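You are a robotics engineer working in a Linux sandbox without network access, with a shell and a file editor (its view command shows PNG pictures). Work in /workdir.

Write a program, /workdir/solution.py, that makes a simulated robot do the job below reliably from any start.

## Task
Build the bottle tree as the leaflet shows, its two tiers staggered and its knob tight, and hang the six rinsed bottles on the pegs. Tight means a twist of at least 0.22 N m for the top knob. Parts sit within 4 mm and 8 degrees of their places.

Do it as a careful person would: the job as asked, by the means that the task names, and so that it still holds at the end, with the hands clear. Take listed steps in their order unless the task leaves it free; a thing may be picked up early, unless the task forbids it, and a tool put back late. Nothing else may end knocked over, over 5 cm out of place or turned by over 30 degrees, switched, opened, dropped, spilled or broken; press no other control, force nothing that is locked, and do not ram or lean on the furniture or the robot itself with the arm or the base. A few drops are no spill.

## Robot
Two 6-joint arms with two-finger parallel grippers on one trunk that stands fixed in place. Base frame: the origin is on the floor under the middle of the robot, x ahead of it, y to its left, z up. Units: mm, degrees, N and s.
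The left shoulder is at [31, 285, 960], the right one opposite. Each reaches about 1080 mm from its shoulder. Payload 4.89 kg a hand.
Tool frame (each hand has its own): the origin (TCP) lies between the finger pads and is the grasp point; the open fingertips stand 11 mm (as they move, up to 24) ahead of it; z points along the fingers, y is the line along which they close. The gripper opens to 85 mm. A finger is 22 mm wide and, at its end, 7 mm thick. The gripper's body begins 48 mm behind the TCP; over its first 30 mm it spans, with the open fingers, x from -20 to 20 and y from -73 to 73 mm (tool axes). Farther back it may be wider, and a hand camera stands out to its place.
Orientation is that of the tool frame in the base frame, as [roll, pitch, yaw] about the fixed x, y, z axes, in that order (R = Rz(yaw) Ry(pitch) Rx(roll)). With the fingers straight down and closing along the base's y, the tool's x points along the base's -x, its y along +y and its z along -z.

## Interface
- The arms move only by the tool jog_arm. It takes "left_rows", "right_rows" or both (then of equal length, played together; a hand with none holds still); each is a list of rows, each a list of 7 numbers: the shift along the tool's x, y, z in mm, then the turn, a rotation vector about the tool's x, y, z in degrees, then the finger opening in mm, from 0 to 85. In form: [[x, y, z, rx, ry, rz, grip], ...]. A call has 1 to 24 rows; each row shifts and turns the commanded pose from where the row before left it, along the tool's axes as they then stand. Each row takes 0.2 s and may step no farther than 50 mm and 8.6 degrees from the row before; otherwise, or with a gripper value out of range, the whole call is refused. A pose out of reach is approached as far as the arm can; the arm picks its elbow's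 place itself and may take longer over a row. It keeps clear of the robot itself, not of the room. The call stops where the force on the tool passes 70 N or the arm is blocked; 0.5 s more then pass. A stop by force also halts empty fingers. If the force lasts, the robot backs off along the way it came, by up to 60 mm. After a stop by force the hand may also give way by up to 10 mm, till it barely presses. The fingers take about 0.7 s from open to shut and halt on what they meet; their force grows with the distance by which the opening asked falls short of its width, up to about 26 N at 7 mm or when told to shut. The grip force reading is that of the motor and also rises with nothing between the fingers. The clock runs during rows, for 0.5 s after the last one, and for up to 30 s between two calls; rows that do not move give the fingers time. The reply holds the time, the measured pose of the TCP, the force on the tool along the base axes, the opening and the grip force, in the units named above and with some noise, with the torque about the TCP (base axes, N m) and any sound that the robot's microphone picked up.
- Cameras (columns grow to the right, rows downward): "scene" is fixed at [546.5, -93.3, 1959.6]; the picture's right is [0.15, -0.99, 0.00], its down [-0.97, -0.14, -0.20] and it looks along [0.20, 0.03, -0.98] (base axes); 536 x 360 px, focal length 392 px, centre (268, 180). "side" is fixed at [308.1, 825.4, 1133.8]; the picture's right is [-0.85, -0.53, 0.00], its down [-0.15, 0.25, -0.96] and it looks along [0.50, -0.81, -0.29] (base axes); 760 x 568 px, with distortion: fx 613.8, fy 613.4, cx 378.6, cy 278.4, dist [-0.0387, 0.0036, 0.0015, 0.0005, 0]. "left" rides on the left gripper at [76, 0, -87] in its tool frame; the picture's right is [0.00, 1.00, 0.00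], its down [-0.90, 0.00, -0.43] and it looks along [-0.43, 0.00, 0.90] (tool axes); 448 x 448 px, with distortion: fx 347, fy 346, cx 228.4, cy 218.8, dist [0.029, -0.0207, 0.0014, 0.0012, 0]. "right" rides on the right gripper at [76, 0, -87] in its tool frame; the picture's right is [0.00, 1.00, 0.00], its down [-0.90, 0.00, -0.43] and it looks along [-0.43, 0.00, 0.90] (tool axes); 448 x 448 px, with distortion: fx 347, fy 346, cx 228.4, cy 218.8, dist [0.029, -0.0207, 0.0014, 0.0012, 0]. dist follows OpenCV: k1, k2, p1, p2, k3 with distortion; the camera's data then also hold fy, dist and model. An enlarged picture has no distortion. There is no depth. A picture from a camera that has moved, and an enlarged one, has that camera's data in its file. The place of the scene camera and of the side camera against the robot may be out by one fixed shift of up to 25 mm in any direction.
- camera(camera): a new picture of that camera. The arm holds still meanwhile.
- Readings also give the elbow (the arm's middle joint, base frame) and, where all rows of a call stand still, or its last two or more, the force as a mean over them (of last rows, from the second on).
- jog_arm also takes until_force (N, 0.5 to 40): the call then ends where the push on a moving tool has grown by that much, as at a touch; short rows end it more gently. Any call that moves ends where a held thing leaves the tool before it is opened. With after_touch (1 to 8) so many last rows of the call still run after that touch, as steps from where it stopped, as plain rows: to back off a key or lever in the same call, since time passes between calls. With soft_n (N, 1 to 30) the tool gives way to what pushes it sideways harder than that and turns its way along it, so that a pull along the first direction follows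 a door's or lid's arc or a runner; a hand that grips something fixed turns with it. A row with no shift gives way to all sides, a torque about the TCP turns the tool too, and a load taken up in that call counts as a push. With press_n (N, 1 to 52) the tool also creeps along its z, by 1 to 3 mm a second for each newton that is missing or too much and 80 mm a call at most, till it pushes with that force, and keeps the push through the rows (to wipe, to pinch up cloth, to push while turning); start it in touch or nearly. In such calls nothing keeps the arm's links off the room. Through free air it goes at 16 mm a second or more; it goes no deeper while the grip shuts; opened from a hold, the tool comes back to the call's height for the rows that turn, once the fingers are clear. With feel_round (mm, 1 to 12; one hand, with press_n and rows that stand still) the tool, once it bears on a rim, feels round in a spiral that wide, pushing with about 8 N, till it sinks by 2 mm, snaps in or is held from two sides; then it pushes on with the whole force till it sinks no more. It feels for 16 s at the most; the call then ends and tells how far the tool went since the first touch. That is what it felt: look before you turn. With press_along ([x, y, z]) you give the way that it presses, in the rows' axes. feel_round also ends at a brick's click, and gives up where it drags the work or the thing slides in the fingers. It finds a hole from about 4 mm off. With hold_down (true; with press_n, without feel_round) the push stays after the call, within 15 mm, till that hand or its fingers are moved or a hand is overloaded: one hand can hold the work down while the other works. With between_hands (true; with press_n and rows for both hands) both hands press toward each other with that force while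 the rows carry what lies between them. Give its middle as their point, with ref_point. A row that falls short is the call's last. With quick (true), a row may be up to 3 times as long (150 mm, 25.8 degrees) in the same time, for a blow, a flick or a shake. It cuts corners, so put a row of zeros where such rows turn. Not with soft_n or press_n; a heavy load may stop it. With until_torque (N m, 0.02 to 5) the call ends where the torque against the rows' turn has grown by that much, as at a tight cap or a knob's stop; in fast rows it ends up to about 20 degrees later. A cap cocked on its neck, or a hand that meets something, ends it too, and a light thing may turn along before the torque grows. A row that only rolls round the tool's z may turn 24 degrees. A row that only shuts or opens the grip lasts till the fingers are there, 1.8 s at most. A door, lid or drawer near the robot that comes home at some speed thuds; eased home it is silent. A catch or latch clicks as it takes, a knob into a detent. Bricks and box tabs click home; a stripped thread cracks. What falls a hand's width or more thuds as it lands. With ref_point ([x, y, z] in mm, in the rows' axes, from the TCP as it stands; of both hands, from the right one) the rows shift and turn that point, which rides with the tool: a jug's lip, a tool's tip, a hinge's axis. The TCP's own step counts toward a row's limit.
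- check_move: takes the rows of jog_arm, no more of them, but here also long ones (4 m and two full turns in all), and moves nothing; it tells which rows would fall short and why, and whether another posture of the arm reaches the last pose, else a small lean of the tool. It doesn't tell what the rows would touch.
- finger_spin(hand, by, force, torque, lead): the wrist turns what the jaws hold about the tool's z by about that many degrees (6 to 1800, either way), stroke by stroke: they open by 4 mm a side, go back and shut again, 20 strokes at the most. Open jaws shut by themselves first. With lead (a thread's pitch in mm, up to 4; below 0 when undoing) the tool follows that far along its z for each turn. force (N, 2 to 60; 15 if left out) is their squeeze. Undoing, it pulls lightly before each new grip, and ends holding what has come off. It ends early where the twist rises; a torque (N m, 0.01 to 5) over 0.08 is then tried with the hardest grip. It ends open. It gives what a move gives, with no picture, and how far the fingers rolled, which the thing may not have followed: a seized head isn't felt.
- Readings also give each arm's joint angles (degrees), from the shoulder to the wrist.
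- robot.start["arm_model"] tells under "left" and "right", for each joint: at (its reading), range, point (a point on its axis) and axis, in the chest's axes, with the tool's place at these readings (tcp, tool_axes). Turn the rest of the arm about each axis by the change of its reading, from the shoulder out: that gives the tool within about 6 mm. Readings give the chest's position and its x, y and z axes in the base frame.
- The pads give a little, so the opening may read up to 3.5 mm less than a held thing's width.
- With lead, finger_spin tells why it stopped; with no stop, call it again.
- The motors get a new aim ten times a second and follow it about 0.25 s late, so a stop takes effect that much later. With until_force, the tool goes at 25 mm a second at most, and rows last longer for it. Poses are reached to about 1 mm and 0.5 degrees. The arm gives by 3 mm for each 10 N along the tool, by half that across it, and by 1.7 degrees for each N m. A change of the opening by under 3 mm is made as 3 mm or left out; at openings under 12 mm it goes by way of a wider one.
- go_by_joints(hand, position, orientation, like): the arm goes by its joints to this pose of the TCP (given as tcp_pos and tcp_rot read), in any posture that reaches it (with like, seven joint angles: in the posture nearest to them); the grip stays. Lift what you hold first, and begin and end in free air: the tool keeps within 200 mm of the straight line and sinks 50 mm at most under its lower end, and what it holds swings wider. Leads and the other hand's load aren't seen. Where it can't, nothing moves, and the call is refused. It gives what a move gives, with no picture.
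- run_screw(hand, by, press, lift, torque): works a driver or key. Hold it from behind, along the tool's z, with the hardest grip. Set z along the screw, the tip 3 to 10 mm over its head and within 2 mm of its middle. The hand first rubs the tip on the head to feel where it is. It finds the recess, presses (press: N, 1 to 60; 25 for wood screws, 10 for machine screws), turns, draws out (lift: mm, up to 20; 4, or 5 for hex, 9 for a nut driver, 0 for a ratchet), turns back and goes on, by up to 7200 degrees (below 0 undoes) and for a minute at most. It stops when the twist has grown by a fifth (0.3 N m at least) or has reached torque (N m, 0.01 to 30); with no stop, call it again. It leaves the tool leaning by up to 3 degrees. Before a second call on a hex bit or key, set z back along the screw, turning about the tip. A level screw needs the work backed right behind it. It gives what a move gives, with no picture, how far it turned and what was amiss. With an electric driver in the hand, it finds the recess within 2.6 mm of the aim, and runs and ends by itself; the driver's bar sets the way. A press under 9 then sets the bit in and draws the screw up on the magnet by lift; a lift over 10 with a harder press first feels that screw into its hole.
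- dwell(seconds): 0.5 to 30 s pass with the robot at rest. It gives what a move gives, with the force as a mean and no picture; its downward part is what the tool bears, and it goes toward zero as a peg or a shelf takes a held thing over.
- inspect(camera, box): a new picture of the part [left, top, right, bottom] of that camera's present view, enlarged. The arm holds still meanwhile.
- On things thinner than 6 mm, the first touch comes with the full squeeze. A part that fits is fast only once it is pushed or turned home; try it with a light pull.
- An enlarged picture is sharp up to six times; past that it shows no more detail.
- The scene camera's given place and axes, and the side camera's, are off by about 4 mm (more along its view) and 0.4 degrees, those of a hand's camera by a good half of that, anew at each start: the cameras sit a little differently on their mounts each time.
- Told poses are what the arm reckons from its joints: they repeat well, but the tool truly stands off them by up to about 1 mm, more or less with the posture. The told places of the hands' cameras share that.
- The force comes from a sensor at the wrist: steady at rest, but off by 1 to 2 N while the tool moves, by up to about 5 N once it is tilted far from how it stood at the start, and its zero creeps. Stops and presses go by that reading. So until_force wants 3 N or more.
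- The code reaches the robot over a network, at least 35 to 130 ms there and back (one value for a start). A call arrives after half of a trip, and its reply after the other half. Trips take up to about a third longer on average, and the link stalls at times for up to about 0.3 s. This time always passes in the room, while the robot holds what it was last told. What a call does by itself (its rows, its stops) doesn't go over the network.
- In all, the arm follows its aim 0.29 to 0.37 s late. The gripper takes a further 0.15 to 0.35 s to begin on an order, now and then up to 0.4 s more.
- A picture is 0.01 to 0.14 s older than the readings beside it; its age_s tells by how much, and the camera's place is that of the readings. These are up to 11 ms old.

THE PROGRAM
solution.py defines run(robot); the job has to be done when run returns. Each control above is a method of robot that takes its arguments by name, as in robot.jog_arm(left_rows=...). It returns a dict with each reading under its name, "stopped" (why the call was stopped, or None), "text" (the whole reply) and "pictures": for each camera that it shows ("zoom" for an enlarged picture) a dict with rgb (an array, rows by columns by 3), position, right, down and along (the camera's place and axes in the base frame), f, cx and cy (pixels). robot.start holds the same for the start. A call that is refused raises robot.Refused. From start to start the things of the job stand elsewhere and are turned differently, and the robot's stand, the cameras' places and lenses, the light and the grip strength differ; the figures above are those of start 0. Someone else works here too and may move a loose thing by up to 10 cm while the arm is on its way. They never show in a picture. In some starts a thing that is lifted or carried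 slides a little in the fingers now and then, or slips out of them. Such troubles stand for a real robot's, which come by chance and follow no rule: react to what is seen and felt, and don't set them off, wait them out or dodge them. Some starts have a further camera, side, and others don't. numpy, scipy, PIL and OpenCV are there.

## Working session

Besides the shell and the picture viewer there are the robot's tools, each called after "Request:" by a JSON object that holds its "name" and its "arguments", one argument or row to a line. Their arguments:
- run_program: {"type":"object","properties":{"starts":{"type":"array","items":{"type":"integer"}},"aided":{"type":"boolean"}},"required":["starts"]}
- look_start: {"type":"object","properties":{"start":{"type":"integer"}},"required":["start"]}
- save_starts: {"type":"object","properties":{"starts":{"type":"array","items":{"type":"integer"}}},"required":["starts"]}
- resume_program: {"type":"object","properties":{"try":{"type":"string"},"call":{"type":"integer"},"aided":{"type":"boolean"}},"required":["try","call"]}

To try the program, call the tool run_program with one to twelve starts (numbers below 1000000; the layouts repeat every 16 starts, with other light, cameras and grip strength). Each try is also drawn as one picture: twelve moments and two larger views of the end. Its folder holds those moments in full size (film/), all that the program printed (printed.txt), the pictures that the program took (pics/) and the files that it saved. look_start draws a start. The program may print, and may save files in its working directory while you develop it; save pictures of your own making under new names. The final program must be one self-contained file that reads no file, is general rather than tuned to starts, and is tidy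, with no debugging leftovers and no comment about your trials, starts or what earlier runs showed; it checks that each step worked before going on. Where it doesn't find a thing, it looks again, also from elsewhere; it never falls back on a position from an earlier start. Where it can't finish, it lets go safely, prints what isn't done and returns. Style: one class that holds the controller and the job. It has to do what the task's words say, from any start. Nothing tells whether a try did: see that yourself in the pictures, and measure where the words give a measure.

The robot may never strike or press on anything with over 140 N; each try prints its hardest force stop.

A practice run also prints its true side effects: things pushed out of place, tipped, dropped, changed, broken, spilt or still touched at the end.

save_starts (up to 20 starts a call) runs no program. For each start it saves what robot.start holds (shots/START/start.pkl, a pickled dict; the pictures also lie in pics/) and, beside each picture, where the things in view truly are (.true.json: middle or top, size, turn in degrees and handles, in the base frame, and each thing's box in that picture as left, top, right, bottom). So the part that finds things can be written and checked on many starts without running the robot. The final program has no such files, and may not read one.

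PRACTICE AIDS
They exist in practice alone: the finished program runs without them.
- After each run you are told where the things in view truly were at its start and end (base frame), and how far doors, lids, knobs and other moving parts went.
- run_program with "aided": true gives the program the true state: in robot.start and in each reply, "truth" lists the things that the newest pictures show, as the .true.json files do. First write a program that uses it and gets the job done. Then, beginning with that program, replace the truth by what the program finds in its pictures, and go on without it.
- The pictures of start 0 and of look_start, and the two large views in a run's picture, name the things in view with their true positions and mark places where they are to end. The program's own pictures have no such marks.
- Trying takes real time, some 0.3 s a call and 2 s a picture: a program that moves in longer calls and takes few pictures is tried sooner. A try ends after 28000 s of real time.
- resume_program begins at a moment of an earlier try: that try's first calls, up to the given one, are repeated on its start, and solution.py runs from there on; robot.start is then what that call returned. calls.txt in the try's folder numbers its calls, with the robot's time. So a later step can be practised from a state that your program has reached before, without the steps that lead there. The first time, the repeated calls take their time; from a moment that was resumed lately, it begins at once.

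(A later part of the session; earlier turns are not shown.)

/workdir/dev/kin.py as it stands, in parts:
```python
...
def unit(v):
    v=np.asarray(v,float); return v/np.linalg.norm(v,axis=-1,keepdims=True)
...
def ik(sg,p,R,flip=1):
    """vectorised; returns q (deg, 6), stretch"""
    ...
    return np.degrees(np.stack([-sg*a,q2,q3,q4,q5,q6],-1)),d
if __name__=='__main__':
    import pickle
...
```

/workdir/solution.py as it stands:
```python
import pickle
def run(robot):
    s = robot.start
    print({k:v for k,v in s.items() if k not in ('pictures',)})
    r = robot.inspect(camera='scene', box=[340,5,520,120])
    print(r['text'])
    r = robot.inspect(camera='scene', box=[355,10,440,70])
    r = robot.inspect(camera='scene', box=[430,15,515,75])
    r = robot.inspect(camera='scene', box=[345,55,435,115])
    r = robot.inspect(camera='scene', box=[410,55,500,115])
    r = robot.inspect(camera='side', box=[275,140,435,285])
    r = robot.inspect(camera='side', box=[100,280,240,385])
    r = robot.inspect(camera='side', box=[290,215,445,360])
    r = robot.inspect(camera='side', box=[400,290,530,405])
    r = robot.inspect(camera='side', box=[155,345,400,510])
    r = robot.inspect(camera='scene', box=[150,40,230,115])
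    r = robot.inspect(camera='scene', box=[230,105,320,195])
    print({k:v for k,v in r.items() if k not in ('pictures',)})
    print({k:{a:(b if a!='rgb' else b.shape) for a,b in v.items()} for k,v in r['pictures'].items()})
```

```bash
cd /workdir/dev && cat > explore_lib.py <<'E'
import pickle, os
SG={'left':1,'right':-1}
CAMP=np.array([76.,0,-87]); CAMA=unit([-0.43,0,0.90])
def frame(z,x_hint):
    z=unit(z); y=unit(np.cross(z,x_hint)); return np.stack([np.cross(y,z),y,z],-1)
def dirv(az,tilt):
    a,t=np.radians([az,tilt]); return np.array([np.cos(a)*np.sin(t),np.sin(a)*np.sin(t),-np.cos(t)])
def tool(az,tilt,roll=0):
    "tool leaning from straight down toward azimuth az; camera behind/below at roll 0"
    return (Rot.from_euler('z',az,degrees=True)*Rot.from_euler('y',180-tilt,degrees=True)*Rot.from_euler('z',roll,degrees=True)).as_matrix()
class X:
    def __init__(s,robot):
        s.r=robot; s.s=robot.start; s.g={'left':85,'right':85}; s.shots=[]
    def pose(s,h):
        return np.array(s.s[h+'_tcp_pos']),Rot.from_euler('xyz',s.s[h+'_tcp_rot'],degrees=True).as_matrix()
    def truth(s,name):
        return [t for t in s.r.start['truth'] if t['name']==name]
    def jog(s,h,rows,**k):
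        s.s=s.r.jog_arm(**{h+'_rows':[list(map(float,r)) for r in rows]},**k)
        if s.s['stopped']: print('STOP',s.s['stopped'])
        return s.s
    def line(s,h,p,R=None,step=45,ang=8,**k):
        p0,R0=s.pose(h); R=R0 if R is None else R
        rv=Rot.from_matrix(R0.T@R).as_rotvec()
        n=int(max(1,np.ceil(np.linalg.norm(p-p0)/step),np.ceil(np.degrees(np.linalg.norm(rv))/ang)))
        rows=[]
        for i in range(n):
            Ri=R0@Rot.from_rotvec(rv*i/n).as_matrix()
            rows.append([*(Ri.T@(p-p0)/n),*np.degrees(rv/n),s.g[h]])
        for i in range(0,n,24):
            r=s.jog(h,rows[i:i+24],**k)
            if r['stopped']: break
        p1,R1=s.pose(h)
        print(h,'err',np.round(p1-p,1),np.round(np.degrees(Rot.from_matrix(R1@R.T).as_rotvec()),2),'q',s.s[h+'_joint angles'],'F',s.s[h+'_wrist_force'],s.s[h+'_moment'],'t',s.s['clock'])
    def grip(s,h,g):
        s.g[h]=g; r=s.jog(h,[[0,0,0,0,0,0,g]]); print(h,'grip',g,r[h+'_opening'],r[h+'_grasp_force'],r[h+'_wrist_force'],r[h+'_moment'])
    def view(s,h,target,R,dist):
        p=np.array(target)-R@(CAMP+CAMA*dist)
        q,d=ik(SG[h],p,R); print('view',np.round(p),np.round(q),round(float(d)))
        s.line(h,p,R)
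    def zoom(s,cam,box,tag=''):
        r=s.r.inspect(camera=cam,box=[int(b) for b in box]); P=dict(r['pictures']['zoom']); P['tag']=tag; P['cam']=cam; P['box']=box
        if cam in SG: P['pose']=s.pose(cam)
        P['truth']=r.get('truth'); s.shots.append(P); return P
    def cz(s,cam,half,tag=''):
        return s.zoom(cam,[228-half,219-half,228+half,219+half],tag)
    def zat(s,cam,pt,rad,tag=''):
        P=s.r.start['pictures'][cam]; d=np.array(pt)-P['position']; zc=d@P['along']
        u=P['cx']+P['f']*(d@P['right'])/zc; v=P['cy']+P['f']*(d@P['down'])/zc; k=P['f']*rad/zc
        H,W=P['rgb'].shape[:2]
        return s.zoom(cam,[max(0,u-k),max(0,v-k),min(W,u+k),min(H,v+k)],tag)
    def save(s): pickle.dump(s.shots,open('shots.pkl','wb'))
E
cat > e1.py <<'E'
def run(robot):
    print(os.getcwd(),os.listdir('.'))
    x=X(robot)
    B=np.array([888,-59,740.])
    T=np.array([950,-340,790.])
    h='right'
    for az,tilt,D in[(0,0,330),(0,25,300),(40,30,300),(-30,25,300)]:
        x.view(h,T,tool(az,tilt),D); x.cz(h,130,'tier')
    print(x.s['text'],list(x.s['pictures']))
    x.line(h,np.array([650,-250,1000.]),tool(0,10))
    for az,tilt,D in[(0,10,200),(50,30,200),(20,55,200)]:
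        x.view(h,B+[0,0,170],tool(az,tilt),D); x.cz(h,45,'top')
        r=robot.camera(camera=h)
    x.view(h,B+[0,0,90],tool(20,40),350); x.cz(h,170,'base'); x.cz(h,100,'base')
    x.zat('side',x.pose(h)[0]+[-60,-20,60],200,'grip')
    x.zat('side',B+[0,0,170],30,'top')
    x.zat('scene',B+[0,0,170],30,'top')
    x.line(h,np.array([600,-200,1000.]),tool(0,0))
    for az,tilt,D in[(0,-15,200),(0,30,200)]:
        x.view(h,[662,-176,760],tool(az,tilt),D); x.cz(h,60,'sleeve')
    for az,tilt,D in[(0,30,200),(0,-15,200)]:
        x.view(h,[687,-55,760],tool(az,tilt),D); x.cz(h,60,'knob')
    x.view(h,[749,-261,773],tool(0,-20),300); x.cz(h,130,'bottle')
    x.view(h,[744,-349,773],tool(0,-20),300); x.cz(h,130,'bottle')
    x.line(h,np.array([800,-349,950.]),tool(0,-40))
    x.view(h,[839,-354,773],tool(0,-70),250); x.cz(h,60,'mouth')
    x.save()
E
cat kin.py | sed '/^if __name__/,$d' > k0.py; cat k0.py explore_lib.py e1.py > ../solution.py
```

```text
(no output)
```

Request:
{"name": "run_program", "arguments": {
  "starts": [0],
  "aided": true
}}

```text
start 0: the program ran to its end; ended at 35 s after 40 calls; force stops 0; side effects: none; picture: runs/003_start0/film.png
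truly, at the start (base frame, mm): bottle tree base middle [888.0, -59.0, 834.0], turned -86.0 degrees; spacer sleeve middle [680.0, 115.0, 760.0], turned -6.0 degrees; peg tier middle [1047.0, 222.0, 789.0], turned -99.0 degrees; small wine bottle middle [787.0, 395.0, 773.0], turned -89.0 degrees; small wine bottle middle [789.0, 307.0, 773.0], turned -89.0 degrees; small wine bottle middle [790.0, 219.0, 773.0], turned -89.0 degrees; spacer sleeve middle [662.0, -176.0, 760.0], turned 74.0 degrees; peg tier middle [973.0, -342.0, 789.0], turned -97.0 degrees; small wine bottle middle [749.0, -261.0, 773.0], turned -93.0 degrees; small wine bottle middle [744.0, -349.0, 773.0], turned -93.0 degrees; small wine bottle middle [740.0, -437.0, 773.0], turned -93.0 degrees; top knob middle [687.0, -55.0, 756.0], turned -125.0 degrees; bottle cradle middle [751.0, 304.0, 746.0], turned -89.0 degrees; bottle cradle middle [706.0, -349.0, 746.0], turned -93.0 degrees
truly, at the end (base frame, mm): bottle tree base middle [888.0, -59.0, 834.0], turned -86.0 degrees; spacer sleeve middle [680.0, 115.0, 760.0], turned -6.0 degrees; peg tier middle [1047.0, 222.0, 789.0], turned -99.0 degrees; small wine bottle middle [787.0, 395.0, 773.0], turned -89.0 degrees; small wine bottle middle [789.0, 307.0, 773.0], turned -89.0 degrees; small wine bottle middle [790.0, 219.0, 773.0], turned -89.0 degrees; spacer sleeve middle [662.0, -176.0, 760.0], turned 74.0 degrees; peg tier middle [973.0, -342.0, 789.0], turned -97.0 degrees; small wine bottle middle [749.0, -261.0, 773.0], turned -93.0 degrees; small wine bottle middle [744.0, -349.0, 773.0], turned -93.0 degrees; small wine bottle middle [740.0, -437.0, 773.0], turned -93.0 degrees; top knob middle [687.0, -55.0, 756.0],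 turned -125.0 degrees; bottle cradle middle [706.0, -349.0, 746.0], turned -93.0 degrees; bottle cradle middle [751.0, 304.0, 746.0], turned -89.0 degrees; leaflet middle [1192.0, -466.0, 873.0], turned -88.0 degrees
 100.2, 123.9, 90.8, 3.6] F [-0.8, 0.4, -0.6] [-0.04, -0.12, 0.0] t 10.8
view [ 862.  -59. 1000.] [16. 53. 36. 99. 93. 16.] 777
right err [-0.4  0.7 -2.5] [ 0.   0.6 -0.1] q [16.3, 53.6, 0.0, 35.1, 97.8, 92.6, 16.1] F [-0.9, 0.1, -0.1] [0.0, -0.15, 0.0] t 13.0
view [ 852. -102.  986.] [  7.  40.  69. 132.  70. -39.] 674
right err [1.1 0.6 1.6] [ 0.2  -0.39  0.3 ] q [7.2, 40.3, 0.0, 68.7, 132.3, 69.9, -39.0] F [-0.7, 0.6, 0.6] [-0.11, -0.06, -0.03] t 15.3
view [811. -87. 955.] [ 13.  40.  95. 189.  84.  -4.] 553
right err [-1.1 -0.7 -1. ] [-0.19  0.36 -0.08] q [12.8, 39.5, 0.0, 95.0, 188.9, 84.2, -4.2] F [-0.4, 1.5, 1.6] [-0.18, 0.14, -0.08] t 17.3
view [ 696. -129.  957.] [ 12.  23. 111. 174.  85.  -6.] 466
right err [0.5 0.2 0.1] [ 0.1  -0.28 -0.1 ] q [11.7, 23.4, 0.0, 110.6, 174.0, 84.7, -6.3] F [-0.2, 1.1, 0.6] [-0.13, 0.03, -0.03] t 18.9
right err [ 0.  -0.3  0.5] [-0.   0.3  0.1] q [8.8, 13.5, 0.0, 95.9, 109.0, 90.0, 8.7] F [0.7, 0.2, -0.1] [-0.03, 0.12, -0.01] t 21.5
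view [ 676. -176.  853.] [  9.  38.  79. 103.  88.   9.] 631
right err [ 0.5 -0.2  0.6] [-0.1  -0.1   0.13] q [9.1, 38.4, 0.0, 78.9, 102.6, 87.8, 8.7] F [0.3, -1.6, -1.0] [0.25, 0.09, -0.07] t 23.0
view [ 606. -176.  836.] [ 14.  27. 124. 180.  97.  12.] 386
right err [-0.5  0.3 -0. ] [-0.09 -0.    0.05] q [14.1, 27.0, 0.0, 123.8, 180.0, 97.0, 12.2] F [0.2, 1.2, 0.2] [-0.15, 0.04, -0.01] t 25.1
view [631. -55. 836.] [ 26.  34. 109. 170. 103.  23.] 477
right err [ 0.7  0.2 -0.1] [ 0.   0.2 -0.1] q [25.6, 34.2, 0.0, 108.5, 170.0, 102.5, 22.7] F [-0.9, 1.3, 0.1] [-0.16, -0.11, -0.06] t 26.8
view [701. -55. 853.] [18. 48. 62. 95. 85. 17.] 701
right err [ 0.3 -0.3  0.5] [-0.1   0.   -0.17] q [17.7, 48.0, 0.0, 61.8, 95.5, 85.6, 17.3] F [-0.1, -0.9, -1.0] [0.16, 0.02, -0.05] t 28.8
view [ 762. -261.  964.] [ 2. 46. 49. 75. 89.  2.] 744
right err [ 0.3 -0.8 -0.7] [ 0.28 -0.4   0.2 ] q [1.7, 45.5, 0.0, 49.4, 75.2, 89.2, 1.3] F [1.4, -0.5, -0.7] [0.09, 0.22, -0.03] t 30.9
view [ 757. -349.  964.] [-5. 43. 54. 77. 92. -4.] 727
right err [-0.4  0.6  0.5] [ 0.28  0.1  -0.3 ] q [-4.7, 42.7, 0.0, 54.2, 76.8, 91.3, -4.2] F [1.3, -1.0, -1.2] [0.19, 0.24, -0.06] t 32.2
right err [-11.1  -0.3   3.3] [-0.33 -5.2  -0.06] q [-4.1, 69.5, 0.0, 5.7, 40.5, 92.5, -3.2] F [1.2, -0.7, -1.6] [0.12, 0.29, -0.09] t 33.9
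view [ 958. -354.  850.] [-3. 86.  0. 17. 93. -1.] 1088
right err [-169.9    4.9  101.6] [ -0.28 -35.1   -0.05] q [-4.1, 69.3, 0.0, 6.2, 40.8, 92.5, -3.2] F [1.2, -1.0, -1.8] [0.17, 0.29, -0.11] t 34.9
```

```bash
cd /workdir; ls runs/003_start0 runs/003_start0/pics | tr '\n' ' '; head -c 3500 runs/003_start0/printed.txt
cat > dev/mont.py <<'E'
import sys,cv2,numpy as np
def mont(files,out,cols=3,w=448):
    ims=[]
    for f in files:
        im=cv2.imread(f) if isinstance(f,str) else f
        k=w/max(im.shape[:2]); im=cv2.resize(im,None,fx=k,fy=k,interpolation=cv2.INTER_AREA)
        c=np.zeros((w,w,3),np.uint8); c[:im.shape[0],:im.shape[1]]=im[:w,:w]
        if isinstance(f,str): cv2.putText(c,f.split('/')[-1][:-4],(3,12),0,.4,(255,0,255),1)
        ims.append(c)
    while len(ims)%cols: ims.append(np.zeros((w,w,3),np.uint8))
    cv2.imwrite(out,np.vstack([np.hstack(ims[i:i+cols]) for i in range(0,len(ims),cols)]))
if __name__=='__main__': mont(sys.argv[4:],sys.argv[1],int(sys.argv[2]),int(sys.argv[3]))
E
python3 dev/mont.py /tmp/a.png 3 448 $(ls runs/003_start0/pics/*zoom.png | head -9); python3 dev/mont.py /tmp/b.png 3 448 $(ls runs/003_start0/pics/*zoom.png | tail -n +10)
```

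```text
runs/003_start0: calls.txt film film.png pics printed.txt shots.pkl solution.py  runs/003_start0/pics: 000_left.json 000_left.png 000_right.json 000_right.png 000_scene.json 000_scene.png 000_side.json 000_side.png 002_zoom.json 002_zoom.png 004_zoom.json 004_zoom.png 007_zoom.json 007_zoom.png 009_zoom.json 009_zoom.png 013_zoom.json 013_zoom.png 014_right.json 014_right.png 016_zoom.json 016_zoom.png 017_right.json 017_right.png 019_zoom.json 019_zoom.png 020_right.json 020_right.png 023_zoom.json 023_zoom.png 024_zoom.json 024_zoom.png 025_zoom.json 025_zoom.png 026_zoom.json 026_zoom.png 027_zoom.json 027_zoom.png 030_zoom.json 030_zoom.png 033_zoom.json 033_zoom.png 035_zoom.json 035_zoom.png 037_zoom.json 037_zoom.png 040_zoom.json 040_zoom.png 042_zoom.json 042_zoom.png 045_zoom.json 045_zoom.png /workdir/runs/003_start0 ['.link', 'solution.py', 'printed.txt', 'pics']
view [ 884. -340. 1001.] [-4. 50. 39. 89. 90. -4.] 771
right err [-0.4  0.9  0.1] [ 0.1  0.1 -0.1] q [-3.7, 49.9, 0.0, 38.8, 88.6, 89.9, -3.7] F [-0.1, 0.1, 1.1] [0.02, -0.03, -0.02] t 2.5
view [ 824. -340.  934.] [ -5.  33.  89. 147.  88.  -4.] 582
right err [ 0.4 -0.1 -0.4] [ 0.09 -0.   -0.06] q [-4.7, 32.7, 0.0, 89.1, 146.8, 88.0, -4.2] F [-0.5, 0.9, 0.3] [-0.12, -0.05, -0.02] t 4.2
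view [ 844. -429.  922.] [-18.  36.  84. 138.  65. -54.] 605
right err [ 0.4 -0.7  1. ] [-0.2  -0.43  0.35] q [-18.3, 36.1, 0.0, 84.5, 137.9, 64.8, -54.9] F [-1.3, 1.2, 0.7] [-0.19, -0.12, -0.09] t 6.3
view [ 841. -277.  934.] [  5.  38.  79. 138. 104.  32.] 633
right err [0.8 0.2 0.4] [ 0.04  0.44 -0.38] q [4.9, 38.4, 0.0, 77.9, 136.8, 104.0, 32.7] F [0.4, 0.7, -0.1] [-0.08, 0.03, -0.02] t 8.9
clock: 8.9
left_tcp_pos: [628.7, 161.5, 1043.8]
left_tcp_rot: [179.9, -0.1, 180.0]
left_wrist_force: [0.5, 0.0, -0.1]
left_moment: [0.02, 0.06, 0.0]
left_opening: 85.1
left_grasp_force: 0.1
left_joint angles: [12.1, 17.3, 0.0, 84.4, 101.6, 90.1, 12.1]
left_elbow: [181.9, 387.1, 1365.9]
right_tcp_pos: [841.7, -276.8, 934.3]
right_tcp_rot: [-179.8, 24.6, 149.7]
right_wrist_force: [0.4, 0.7, -0.1]
right_moment: [-0.08, 0.03, -0.02]
right_opening: 85.1
right_grasp_force: 0.2
right_joint angles: [4.9, 38.4, 0.0, 77.9, 136.8, 104.0, 32.7]
right_elbow: [322.0, -390.1, 1292.9]
right joints allow a turn about the tool's z of: [140.0, -200.0]
chest position: [0.0, 0.1, 959.9]
chest axes: [[1.0, 0.0001, 0.0], [-0.0001, 1.0, -0.0001], [0.0, 0.0001, 1.0]] []
right err [-1.  -1.1 -0.8] [-0.1  -0.6   0.08] q [3.7, 13.1, 0.0, 100.2, 123.9, 90.8, 3.6] F [-0.8, 0.4, -0.6] [-0.04, -0.12, 0.0] t 10.8
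view [ 862.  -59. 1000.] [16. 53. 36. 99. 93. 16.] 777
right err [-0.4  0.7 -2.5] [ 0.   0.6 -0.1] q [16.3, 53.6, 0.0, 35.1, 97.8, 92.6, 16.1] F [-0.9, 0.1, -0.1] [0.0, -0.15, 0.0] t 13.0
view [ 852. -102.  986.] [  7.  40.  69. 132.  70. -39.] 674
right err [1.1 0.6 1.6] [ 0.2  -0.39  0.3 ] q [7.2, 40.3, 0.0, 68.7, 132.3, 69.9, -39.0] F [-0.7, 0.6, 0.6] [-0.11, -0.06, -0.03] t 15.3
view [811. -87. 955.] [ 13.  40.  95. 189.  84.  -4.] 553
right err [-1.1 -0.7 -1. ] [-0.19  0.36 -0.08] q [12.8, 39.5, 0.0, 95.0, 188.9, 84.2, -4.2] F [-0.4, 1.5, 1.6] [-0.18, 0.14, -0.08] t 17.3
view [ 696. -129.  957.] [ 12.  23. 111. 174.  85.  -6.] 466
right err [0.5 0.2 0.1] [ 0.1  -0.28 -0.1 ] q [11.7, 23.4, 0.0, 110.6, 174.0, 84.7, -6.3] F [-0.2, 1.1, 0.6] [-0.13, 0.03, -0.03] t 18.9
right err [ 0.  -0.3  0.5] [-0.   0.3  0.1] q [8.8, 13.5, 0.0, 95.9, 109.0, 90.0, 8.7] F [0.7, 0.2, -0.1] [-0.03, 0.12, -0.01] t 21.5
view [ 676. -176.  853.] [  9.  38.  79. 103.  88.   9.] 631
right err [ 0.5 -0.2  0.6] [-0.1  -0.1   0.13] q [9.1, 38.4, 0.0, 78.9, 102.6, 87.8, 8.7] F [0.3, -1.6, -1.0] [0.25, 0.09, -0.07] t 23.0
view [ 606. -176.  836.] [ 14.  27. 124. 180.  97.  12.] 386
right err [-0.5  0.3 -0. ] [-0.09 -0.    0.05] q [14.1, 27.0, 0.0, 123.8, 180.0, 97.0, 12.2] F [0.2, 1.2, 0.2] [-0.15, 0.04, -0.01] t 25.1
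view [631. -55. 836.] [ 26.  34. 109. 170. 103.  23.] 477
right err [ 0.7  0.2 -0.1] [ 0.   0.2 -0.1] q [25.6, 34.2, 0.0, 108.5, 170.0, 102.5, 22.7] F [-0.9, 1.3, 0.1] [-0.16, -0.11, -0.06] t 26.8
view [701. -55. 853.] [18. 48. 62. 95. 85. 17.] 701
right err [ 0.3 -0.3  0.5] [-0.1   0.   -0.17] q [17.7, 48.0, 0.0, 61.8, 95.5, 85.6, 17.3] F [-0.1, -0.9, -1.0] [0.16, 0.02, -0.05] t 28.8
view [ 762. -261.  964.] [ 2. 46. 49. 75. 89.
```

View /tmp/a.png

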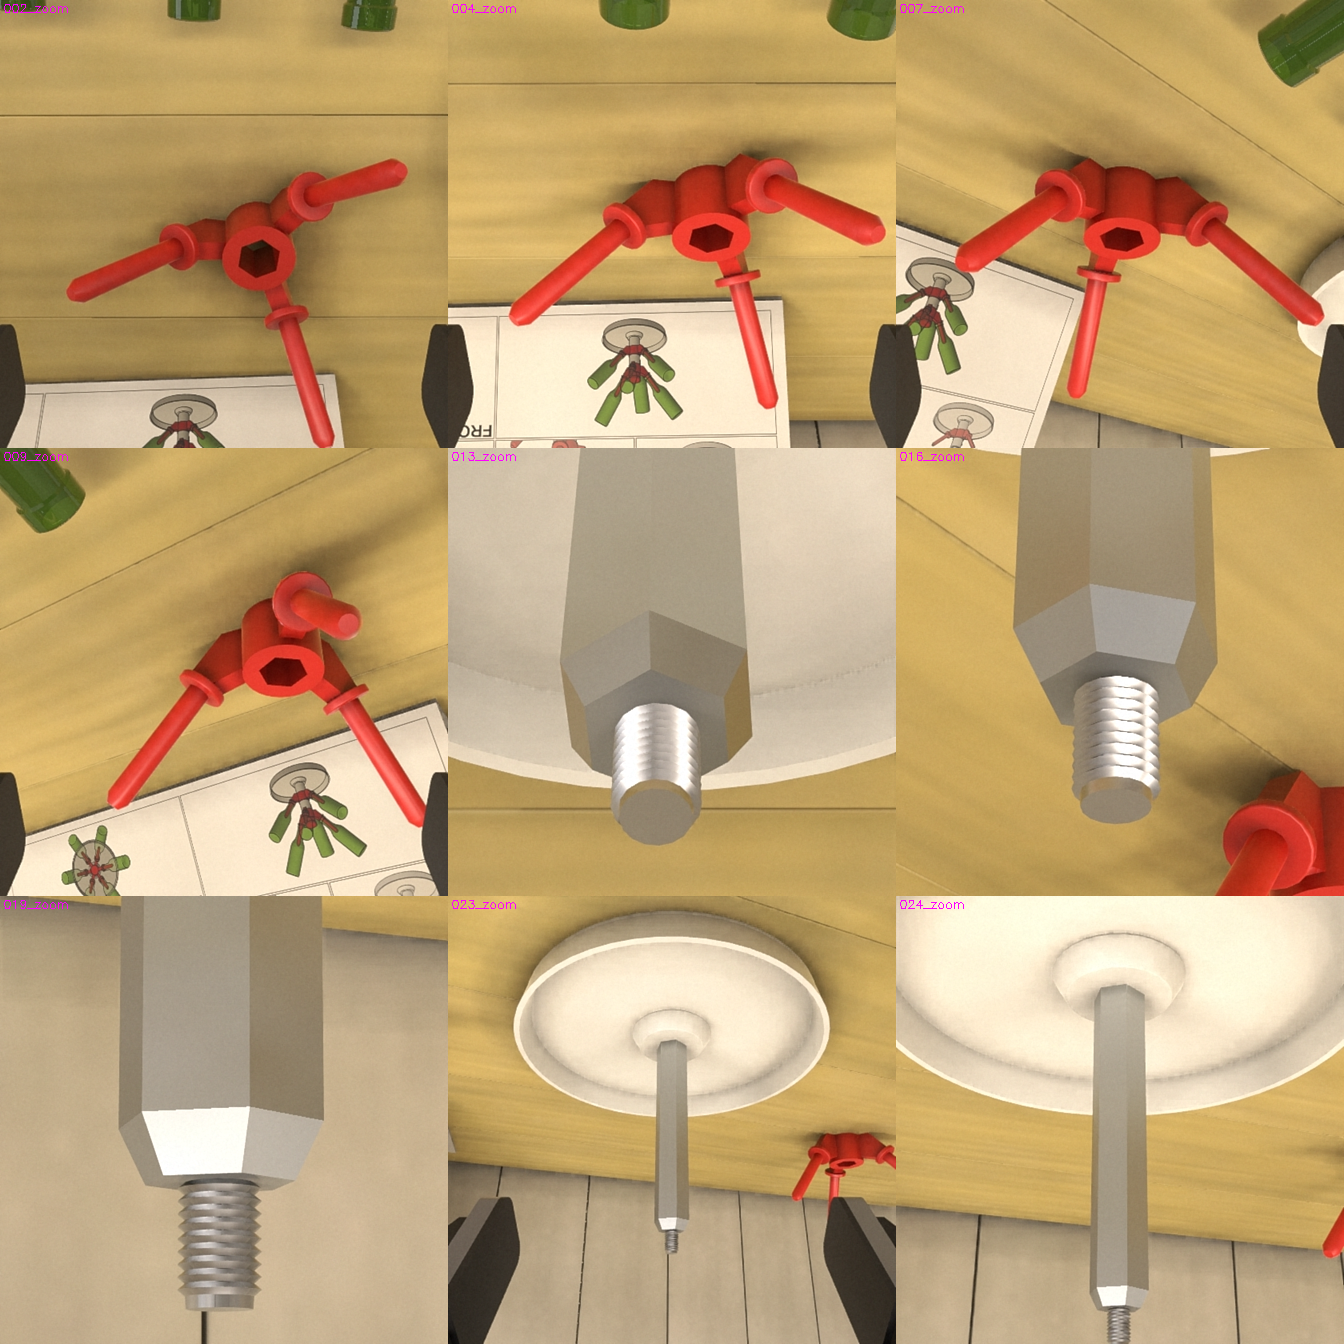

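View /tmp/b.png

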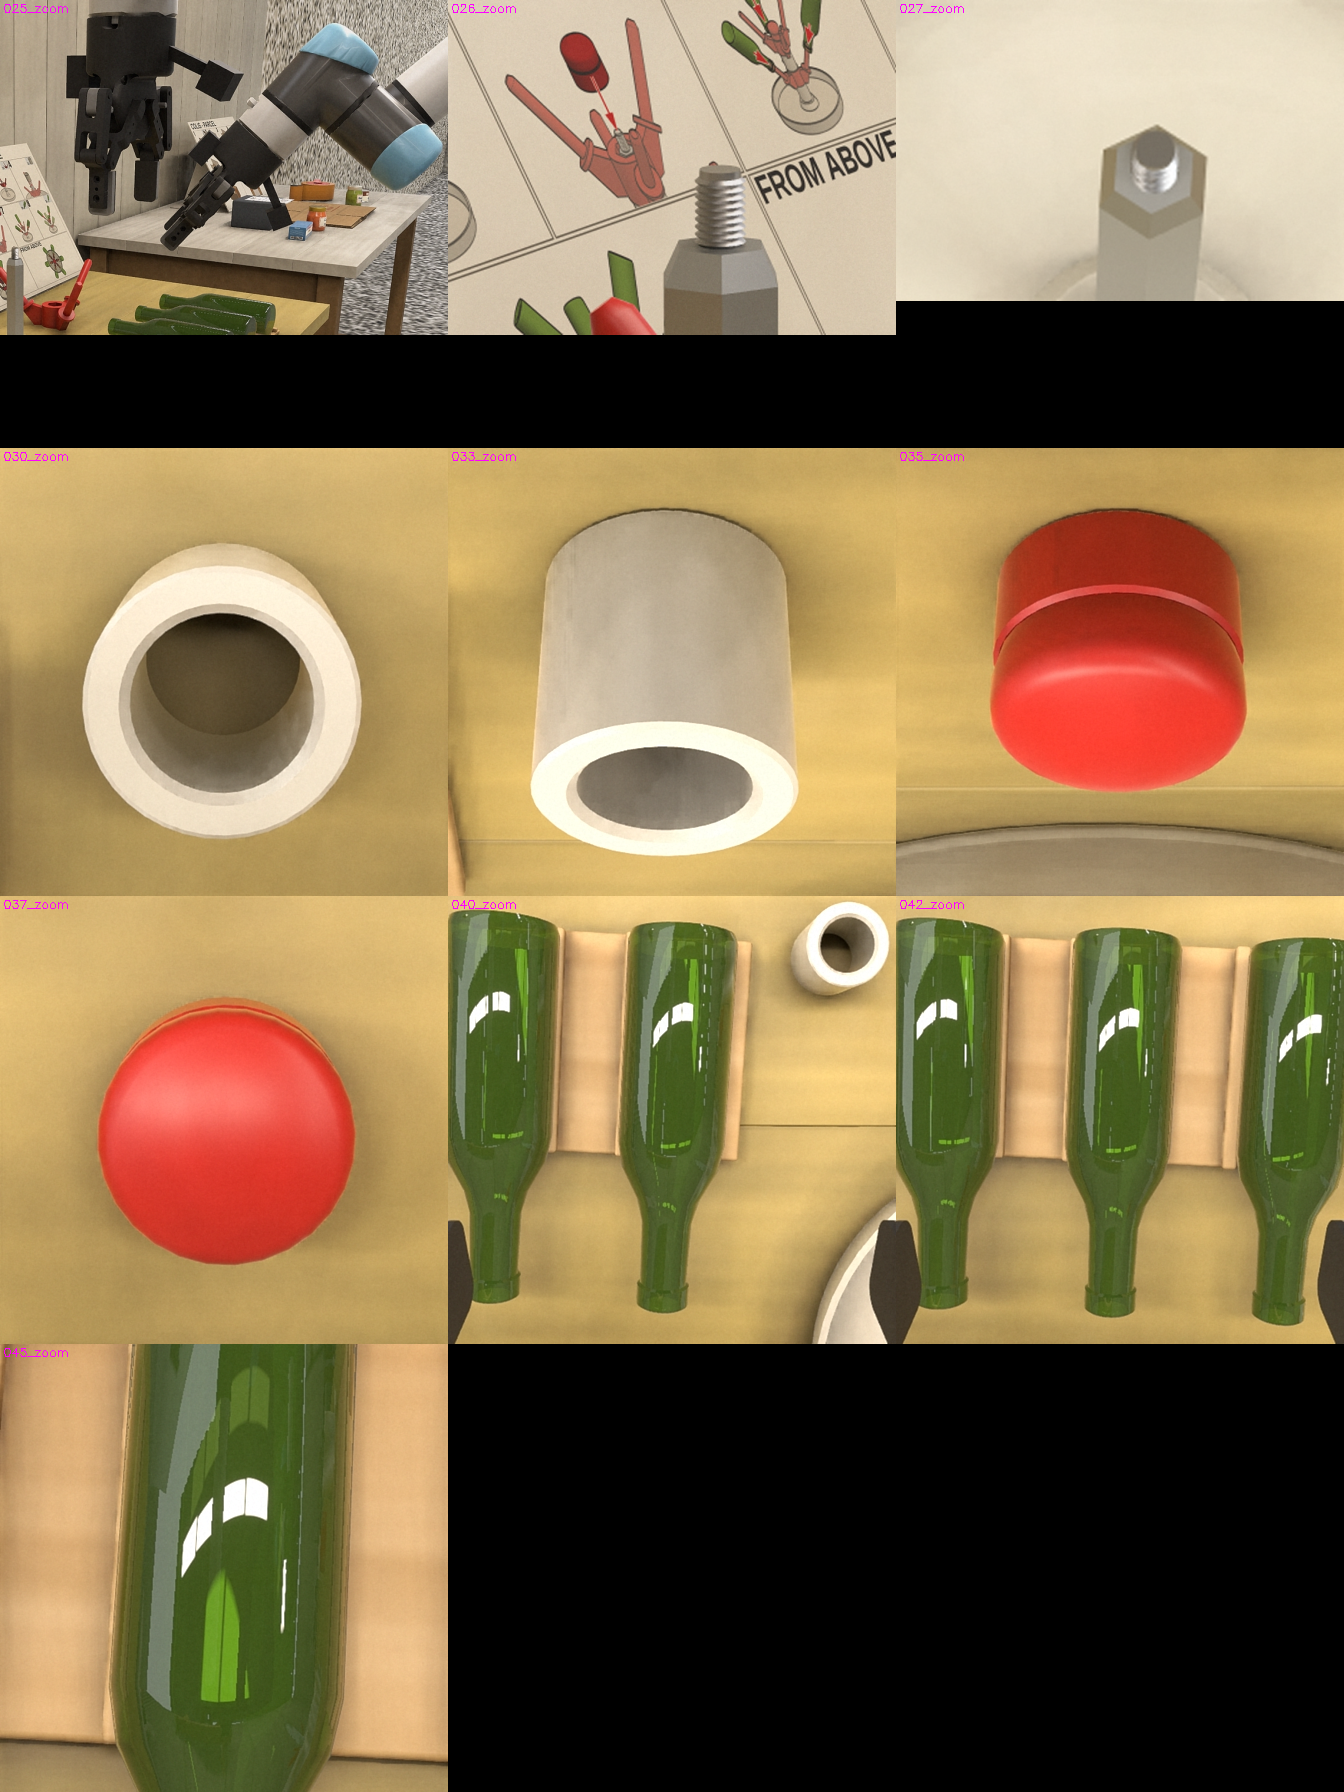

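```bash
cd /workdir/dev && cat > shapefit.py <<'E'
import numpy as np, cv2, json, pickle, glob
from scipy.spatial.transform import Rotation as Rot
from scipy.ndimage import map_coordinates, gaussian_filter1d
def unit(v):
    v=np.asarray(v,float); return v/np.linalg.norm(v,axis=-1,keepdims=True)
def rv(w): return Rot.from_rotvec(w).as_matrix()
def rz(d): return rv([0,0,np.radians(d)])
def lathe(prof,n=48,ph=0):
    a=np.arange(n)*2*np.pi/n+ph
    return np.concatenate([np.stack([r*np.cos(a),r*np.sin(a),np.full(n,z)],1) for r,z in prof])
class View:
    def __init__(s,P,cam):
        s.rgb=P['rgb'].astype(np.float32); s.cam=cam
        R=np.stack([P['right'],P['down'],P['along']],1); s.R0=Rot.from_matrix(R).as_matrix(); s.p0=np.array(P['position'],float)
        s.f,s.c=P['f'],np.array([P['cx'],P['cy']])
    def proj(s,X,corr=np.zeros(6)):
        R=s.R0@rv(np.radians(corr[3:])); p=s.p0+s.R0@corr[:3]
        Y=(X-p)@R; return s.f*Y[:,:2]/Y[:,2:]+s.c+OFF
OFF=-0.5
def load(run,idx,cam):
    f=glob.glob(f'/workdir/runs/{run}/pics/{idx:03d}_zoom.png')[0]
    P=json.load(open(f[:-3]+'json')); P['rgb']=cv2.imread(f)[:,:,::-1]; return View(P,cam)
def contour(uvs,shape,step=4,sil=None):
    """samples of the outline of a union of convex pieces"""
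    hulls=[cv2.convexHull(u.astype(np.float32),returnPoints=False,clockwise=False)[:,0] for u in uvs]
    out=[]
    for k,(u,h) in enumerate(zip(uvs,hulls)):
        a,b=h,np.roll(h,-1); L=np.linalg.norm(u[b]-u[a],axis=1); cs=np.r_[0,np.cumsum(L)]
        s=np.arange(step/2,cs[-1],step); e=np.searchsorted(cs,s)-1; t=(s-cs[e])/L[e]
        pt=u[a[e]]*(1-t[:,None])+u[b[e]]*t[:,None]; d=unit(u[b[e]]-u[a[e]]); n=np.stack([d[:,1],-d[:,0]],1)
        keep=(pt>6).all(1)&(pt<np.array(shape[1::-1])-7).all(1)
        if sil is None or not sil[k]:
          for j,(u2,h2) in enumerate(zip(uvs,hulls)):
            if j==k or (sil is not None and sil[j]): continue
            A=u2[h2]; D=unit(np.roll(A,-1,0)-A+1e-9); N=np.stack([D[:,1],-D[:,0]],1)
            keep&=(((pt+2*n)@N.T-(A*N).sum(1)).max(1)>1.0)
        out.append((k,a[e][keep],b[e][keep],t[keep],n[keep]))
    return out
def edges(img,pt,n,rng,feat):
    s=np.arange(-rng-4,rng+4.01,.5); P=pt[:,None]+s[None,:,None]*n[:,None]
    prof=np.stack([map_coordinates(img[...,c],[P[...,1],P[...,0]],order=1,mode='nearest') for c in range(3)],-1)
    g=gaussian_filter1d(prof,1.6,axis=1,order=1); G=np.linalg.norm(g,axis=2)
    if feat is not None:
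        F=-gaussian_filter1d(feat(prof),2,axis=1,order=1); F[:,:8]=0;F[:,-8:]=0
        i0=(F*np.exp(-.5*(s/rng)**2)).argmax(1); ok=F[np.arange(len(pt)),i0]>0.012
        G=G*(abs(np.arange(len(s))-i0[:,None])<=3)+1e-6*G
        i=G.argmax(1); G=np.linalg.norm(g,axis=2)
    else:
        H=G*np.exp(-.5*(s/rng*1.5)**2); H[:,:8]=0;H[:,-8:]=0; i=H.argmax(1); ok=G[np.arange(len(pt)),i]>1.0
    i=np.clip(i,1,len(s)-2); r=np.arange(len(pt)); a,b,c=G[r,i-1],G[r,i],G[r,i+1]
    d=s[i]+.5*np.clip(.5*(a-c)/(a-2*b+c-1e-9),-1,1)
    return d,ok
red=lambda c:(c[...,0]-c[...,1])/(c[...,0]+c[...,1]+15)
green=lambda c:(c[...,1]-c[...,0])/(c[...,0]+c[...,1]+15)-c.sum(-1)/2000
def fit(items,par,free,prior,rngs=(14,10,6,4,3,2,2),draw=None):
    """items: (view,modelfn,feat); par: dict name->value"""
    def corr(p,v): return np.array([p.get(f'{v.cam}{i}',0)+p.get(f'{getattr(v,"id","")}_{i}',0) for i in range(6)])
    def uvs(p,v,fn):
        m=fn(p); m,sil=m if isinstance(m,tuple) else (m,None)
        return [v.proj(X,corr(p,v)) for X in m],sil
    def pts(U,C): return np.concatenate([U[k][a]*(1-t[:,None])+U[k][b]*t[:,None] for k,a,b,t,n in C])
    for rng in rngs:
        data=[]
        for v,fn,feat in items:
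            U,sil=uvs(par,v,fn); C=contour(U,v.rgb.shape,sil=sil); pt=pts(U,C); n=np.concatenate([c[4] for c in C])
            d,ok=edges(v.rgb,pt,n,rng,feat); data.append((C,n,pt+n*d[:,None],ok))
        def res(p): return np.concatenate([((pts(uvs(p,v,fn)[0],C)-tg)*n).sum(1)[ok] for (v,fn,_),(C,n,tg,ok) in zip(items,data)])
        r=res(par); J=np.stack([(res({**par,k:par[k]+.01})-r)/.01 for k in free],1)
        W=np.array([1/prior[k][1]**2 if k in prior else 1e-2 for k in free]); e=np.array([par[k]-prior[k][0] if k in prior else 0 for k in free])
        dx=np.zeros(len(free))
        for it in range(8):
            w=1/(1+((r+J@dx)/(rng/4))**2)**2/4
            H=J.T@(J*w[:,None])+np.diag(W); dx=-np.linalg.solve(H,J.T@(w*r)+W*e)
        for k,d in zip(free,dx): par[k]+=d
    r=res(par); print('n',len(r),'mad',np.median(abs(r)).round(2))
    sd=np.sqrt(np.diag(np.linalg.inv(H)))
    print(' '.join(f'{k}={par[k]:.2f}({s:.2f})' for k,s in zip(free,sd) if '_' not in k))
    if draw:
        import mont; ims={}
        for (v,fn,_),(C,n,tg,ok) in zip(items,data):
            im=ims.setdefault(id(v),cv2.resize(v.rgb[:,:,::-1].astype(np.uint8),None,fx=2,fy=2))
            pt=pts(uvs(par,v,fn)[0],C)
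            for q,o,t in zip(pt,ok,tg): cv2.circle(im,tuple(int(round(a*2+.5)) for a in q),2,(255,255,0) if o and np.linalg.norm(q-t)<.8 else (255,0,0),-1)
        mont.mont(list(ims.values()),draw,3,500)
    return par
E
cat > f1.py <<'E'
from shapefit import *
R='003_start0'
def tiershape(p):
    out=[lathe([(p['hr'],0),(p['hr'],p['hh'])])]
    Ry=rv([0,np.radians(p['beta']),0]); c=np.array([p['r0'],0,p['z0']])
    peg=lathe([(p['pr'],0),(p['pr'],p['L']-p['ch']),(p['tr'],p['L'])],24)@Ry.T+c
    col=lathe([(p['cr'],-p['ct']),(p['cr'],0)],24)@Ry.T+c
    a=np.array([p['fw'],0,-p['ct']])@Ry.T+c; b=np.array([-p['fw2'],0,-p['ct']])@Ry.T+c
    poly=[(18,p['fz0']),(p['fr'],p['fz']),(a[0],a[2]),(b[0],b[2]),(18,p['fz1'])]
    fin=np.array([(r,y,z) for r,z in poly for y in(-p['ft']/2,p['ft']/2)])
    for k in range(3): out+=[X@rz(120*k).T for X in(peg,col,fin)]
    return out
def tier(tag): return lambda p:[X@rz(p[tag+'yaw']).T+[p[tag+'x'],p[tag+'y'],740] for X in tiershape(p)]
par=dict(hr=22,hh=36,beta=40,r0=47,z0=38,pr=6,L=76,ch=4,tr=3.5,cr=14,ct=3,fw=10,fw2=10,fz0=1,fr=38,fz=1,fz1=32,ft=12)
shape=list(par)
par.update(Ax=950,Ay=-339,Ayaw=-7,Bx=1024,By=225.5,Byaw=-9)
V=[load(R,i,'right') for i in(2,4,7,9)]
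items=[(v,tier('A'),red) for v in V]+[(load('002_start0',7,'side'),tier('B'),red),(load('002_start0',11,'scene'),tier('B'),red)]
prior={}
for c,s in(('right',2.5),('side',15),('scene',15)):
    for i in range(6): par[f'{c}{i}']=0; prior[f'{c}{i}']=(0,s if i<3 else .4)
for v in V+[items[4][0],items[5][0]]:
    m=red(v.rgb)>.45; print(v.cam,np.argwhere(m).mean(0)[::-1].round(),v.proj(np.concatenate(tier('A' if v.cam=='right' else 'B')(par))).mean(0).round())
free=[k for k in par if k not in shape]
fit(items,par,free,prior,rngs=(40,30,20,14,10),draw='/tmp/a.png')
fit(items,par,list(par),prior,draw='/tmp/a.png')
pickle.dump(par,open('par_tier.pkl','wb'))
E
python3 f1.py
```

```text
right [254. 256.] [224. 222.]
right [256. 231.] [225. 219.]
right [232. 233.] [227. 217.]
right [269. 230.] [227. 219.]
side [405. 333.] [481. 246.]
scene [259. 233.] [272. 256.]
n 845 mad 1.35
Ax=940.85(0.35) Ay=-326.50(0.42) Ayaw=5.32(0.34) Bx=1013.12(7.44) By=240.57(7.53) Byaw=22.48(0.33) right0=4.24(1.38) right1=-8.28(0.92) right2=1.30(1.29) right3=1.50(0.17) right4=0.54(0.24) right5=0.13(0.28) side0=-3.98(8.45) side1=2.50(6.10) side2=15.82(8.25) side3=-0.44(0.32) side4=0.48(0.33) side5=0.78(0.23) scene0=-8.68(8.55) scene1=10.55(8.08) scene2=9.03(4.54) scene3=-0.52(0.21) scene4=0.04(0.24) scene5=-0.79(0.31)
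n 573 mad 0.27
hr=21.62(0.46) hh=48.95(2.14) beta=38.26(0.35) r0=48.75(0.55) z0=47.12(2.17) pr=6.35(0.08) L=76.38(1.53) ch=5.64(2.28) tr=3.56(0.86) cr=13.93(0.37) ct=8.53(0.91) fw=3.12(1.36) fw2=19.66(1.69) fz0=9.95(2.73) fr=44.85(1.54) fz=8.20(2.33) fz1=34.88(8.96) ft=7.74(1.28) Ax=949.32(1.66) Ay=-330.44(0.83) Ayaw=5.10(0.83) Bx=1031.38(7.86) By=237.15(7.62) Byaw=21.62(0.40) right0=0.42(1.73) right1=-1.45(1.87) right2=-0.45(2.21) right3=0.21(0.30) right4=0.04(0.29) right5=-0.03(0.33) side0=-2.19(8.92) side1=-5.84(6.86) side2=3.79(10.32) side3=0.09(0.36) side4=-0.04(0.36) side5=-0.01(0.29) scene0=-3.80(9.06) scene1=4.90(8.53) scene2=0.72(11.48) scene3=-0.10(0.26) scene4=-0.05(0.26) scene5=0.01(0.36)
```

View /tmp/a.png

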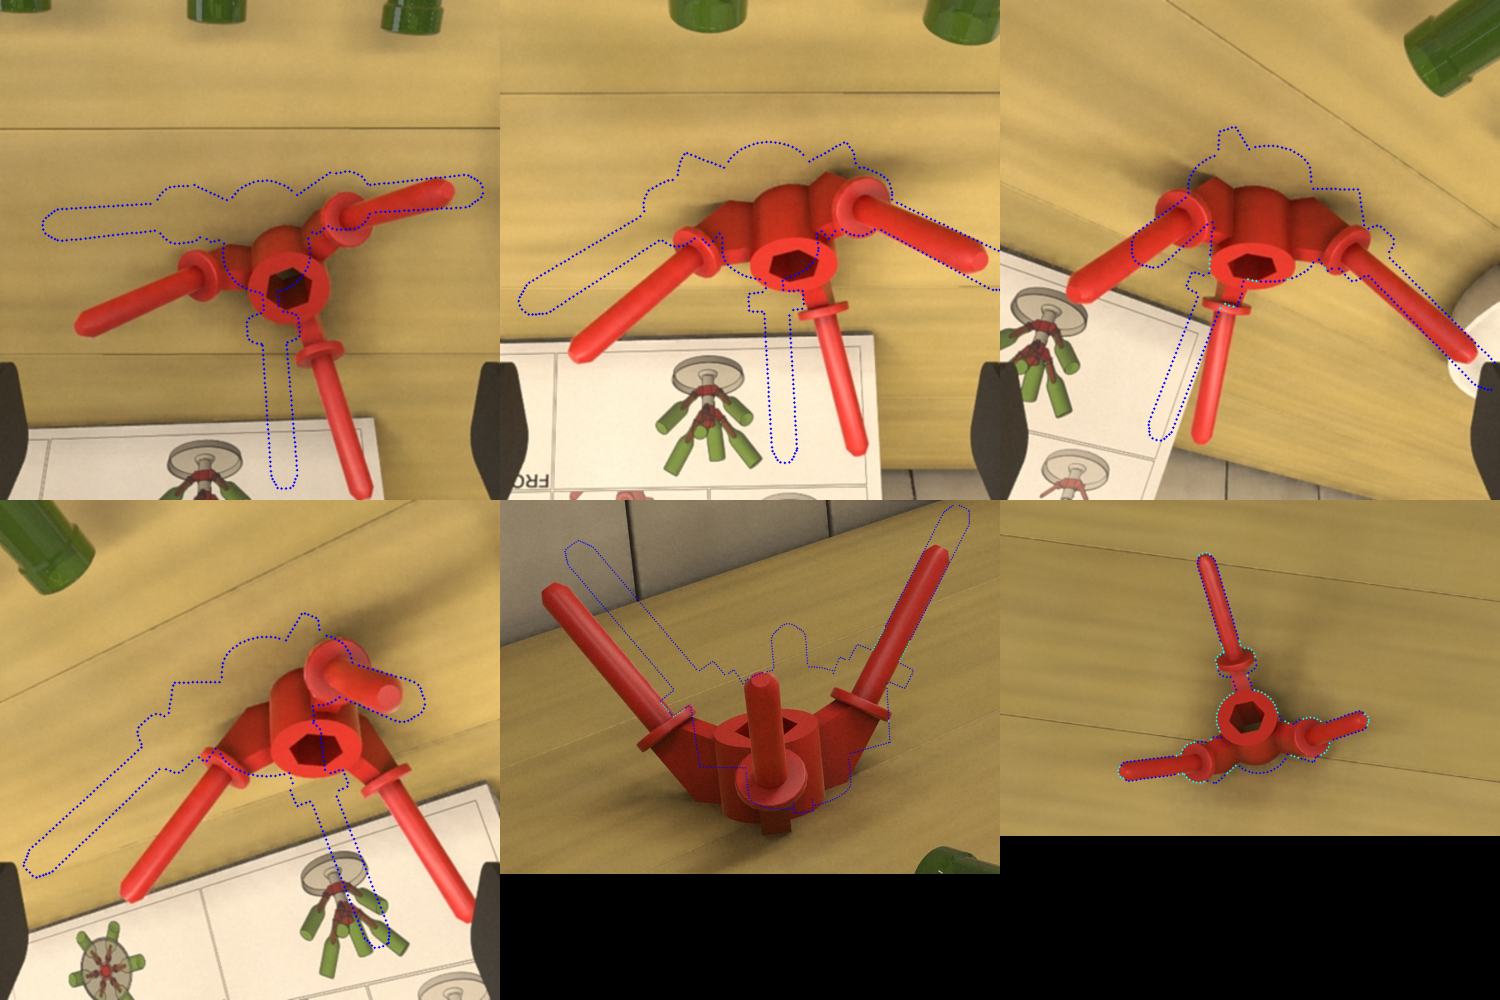

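```bash
cd /workdir/dev && sed -i 's/par.update(Ax=950.*/par.update(Ax=975.8,Ay=-319.2,Ayaw=-97,Bx=1050.6,By=244.7,Byaw=-99)/; s/rngs=(40,30,20,14,10)/rngs=(20,14,10)/' f1.py && python3 f1.py | tail -2
```

```text
n 1615 mad 0.12
hr=21.69(0.26) hh=37.55(0.49) beta=37.97(0.14) r0=49.26(0.35) z0=35.31(0.42) pr=6.32(0.05) L=77.34(0.64) ch=4.98(0.58) tr=3.56(0.37) cr=14.02(0.15) ct=4.20(0.40) fw=8.54(0.46) fw2=9.02(1.06) fz0=2.05(1.11) fr=33.79(0.65) fz=2.07(0.79) fz1=31.31(0.98) ft=11.76(0.39) Ax=975.41(0.22) Ay=-318.93(0.25) Ayaw=-97.40(0.22) Bx=1040.21(7.73) By=245.06(7.58) Byaw=-98.43(0.40) right0=0.02(0.95) right1=-1.27(0.73) right2=-1.37(1.90) right3=0.17(0.11) right4=-0.04(0.17) right5=0.05(0.16) side0=2.67(8.92) side1=-1.98(6.44) side2=8.39(9.72) side3=0.12(0.33) side4=0.03(0.37) side5=-0.23(0.23) scene0=-8.33(8.87) scene1=-0.33(8.18) scene2=2.05(8.26) scene3=-0.13(0.21) scene4=-0.04(0.24) scene5=0.05(0.37)
```

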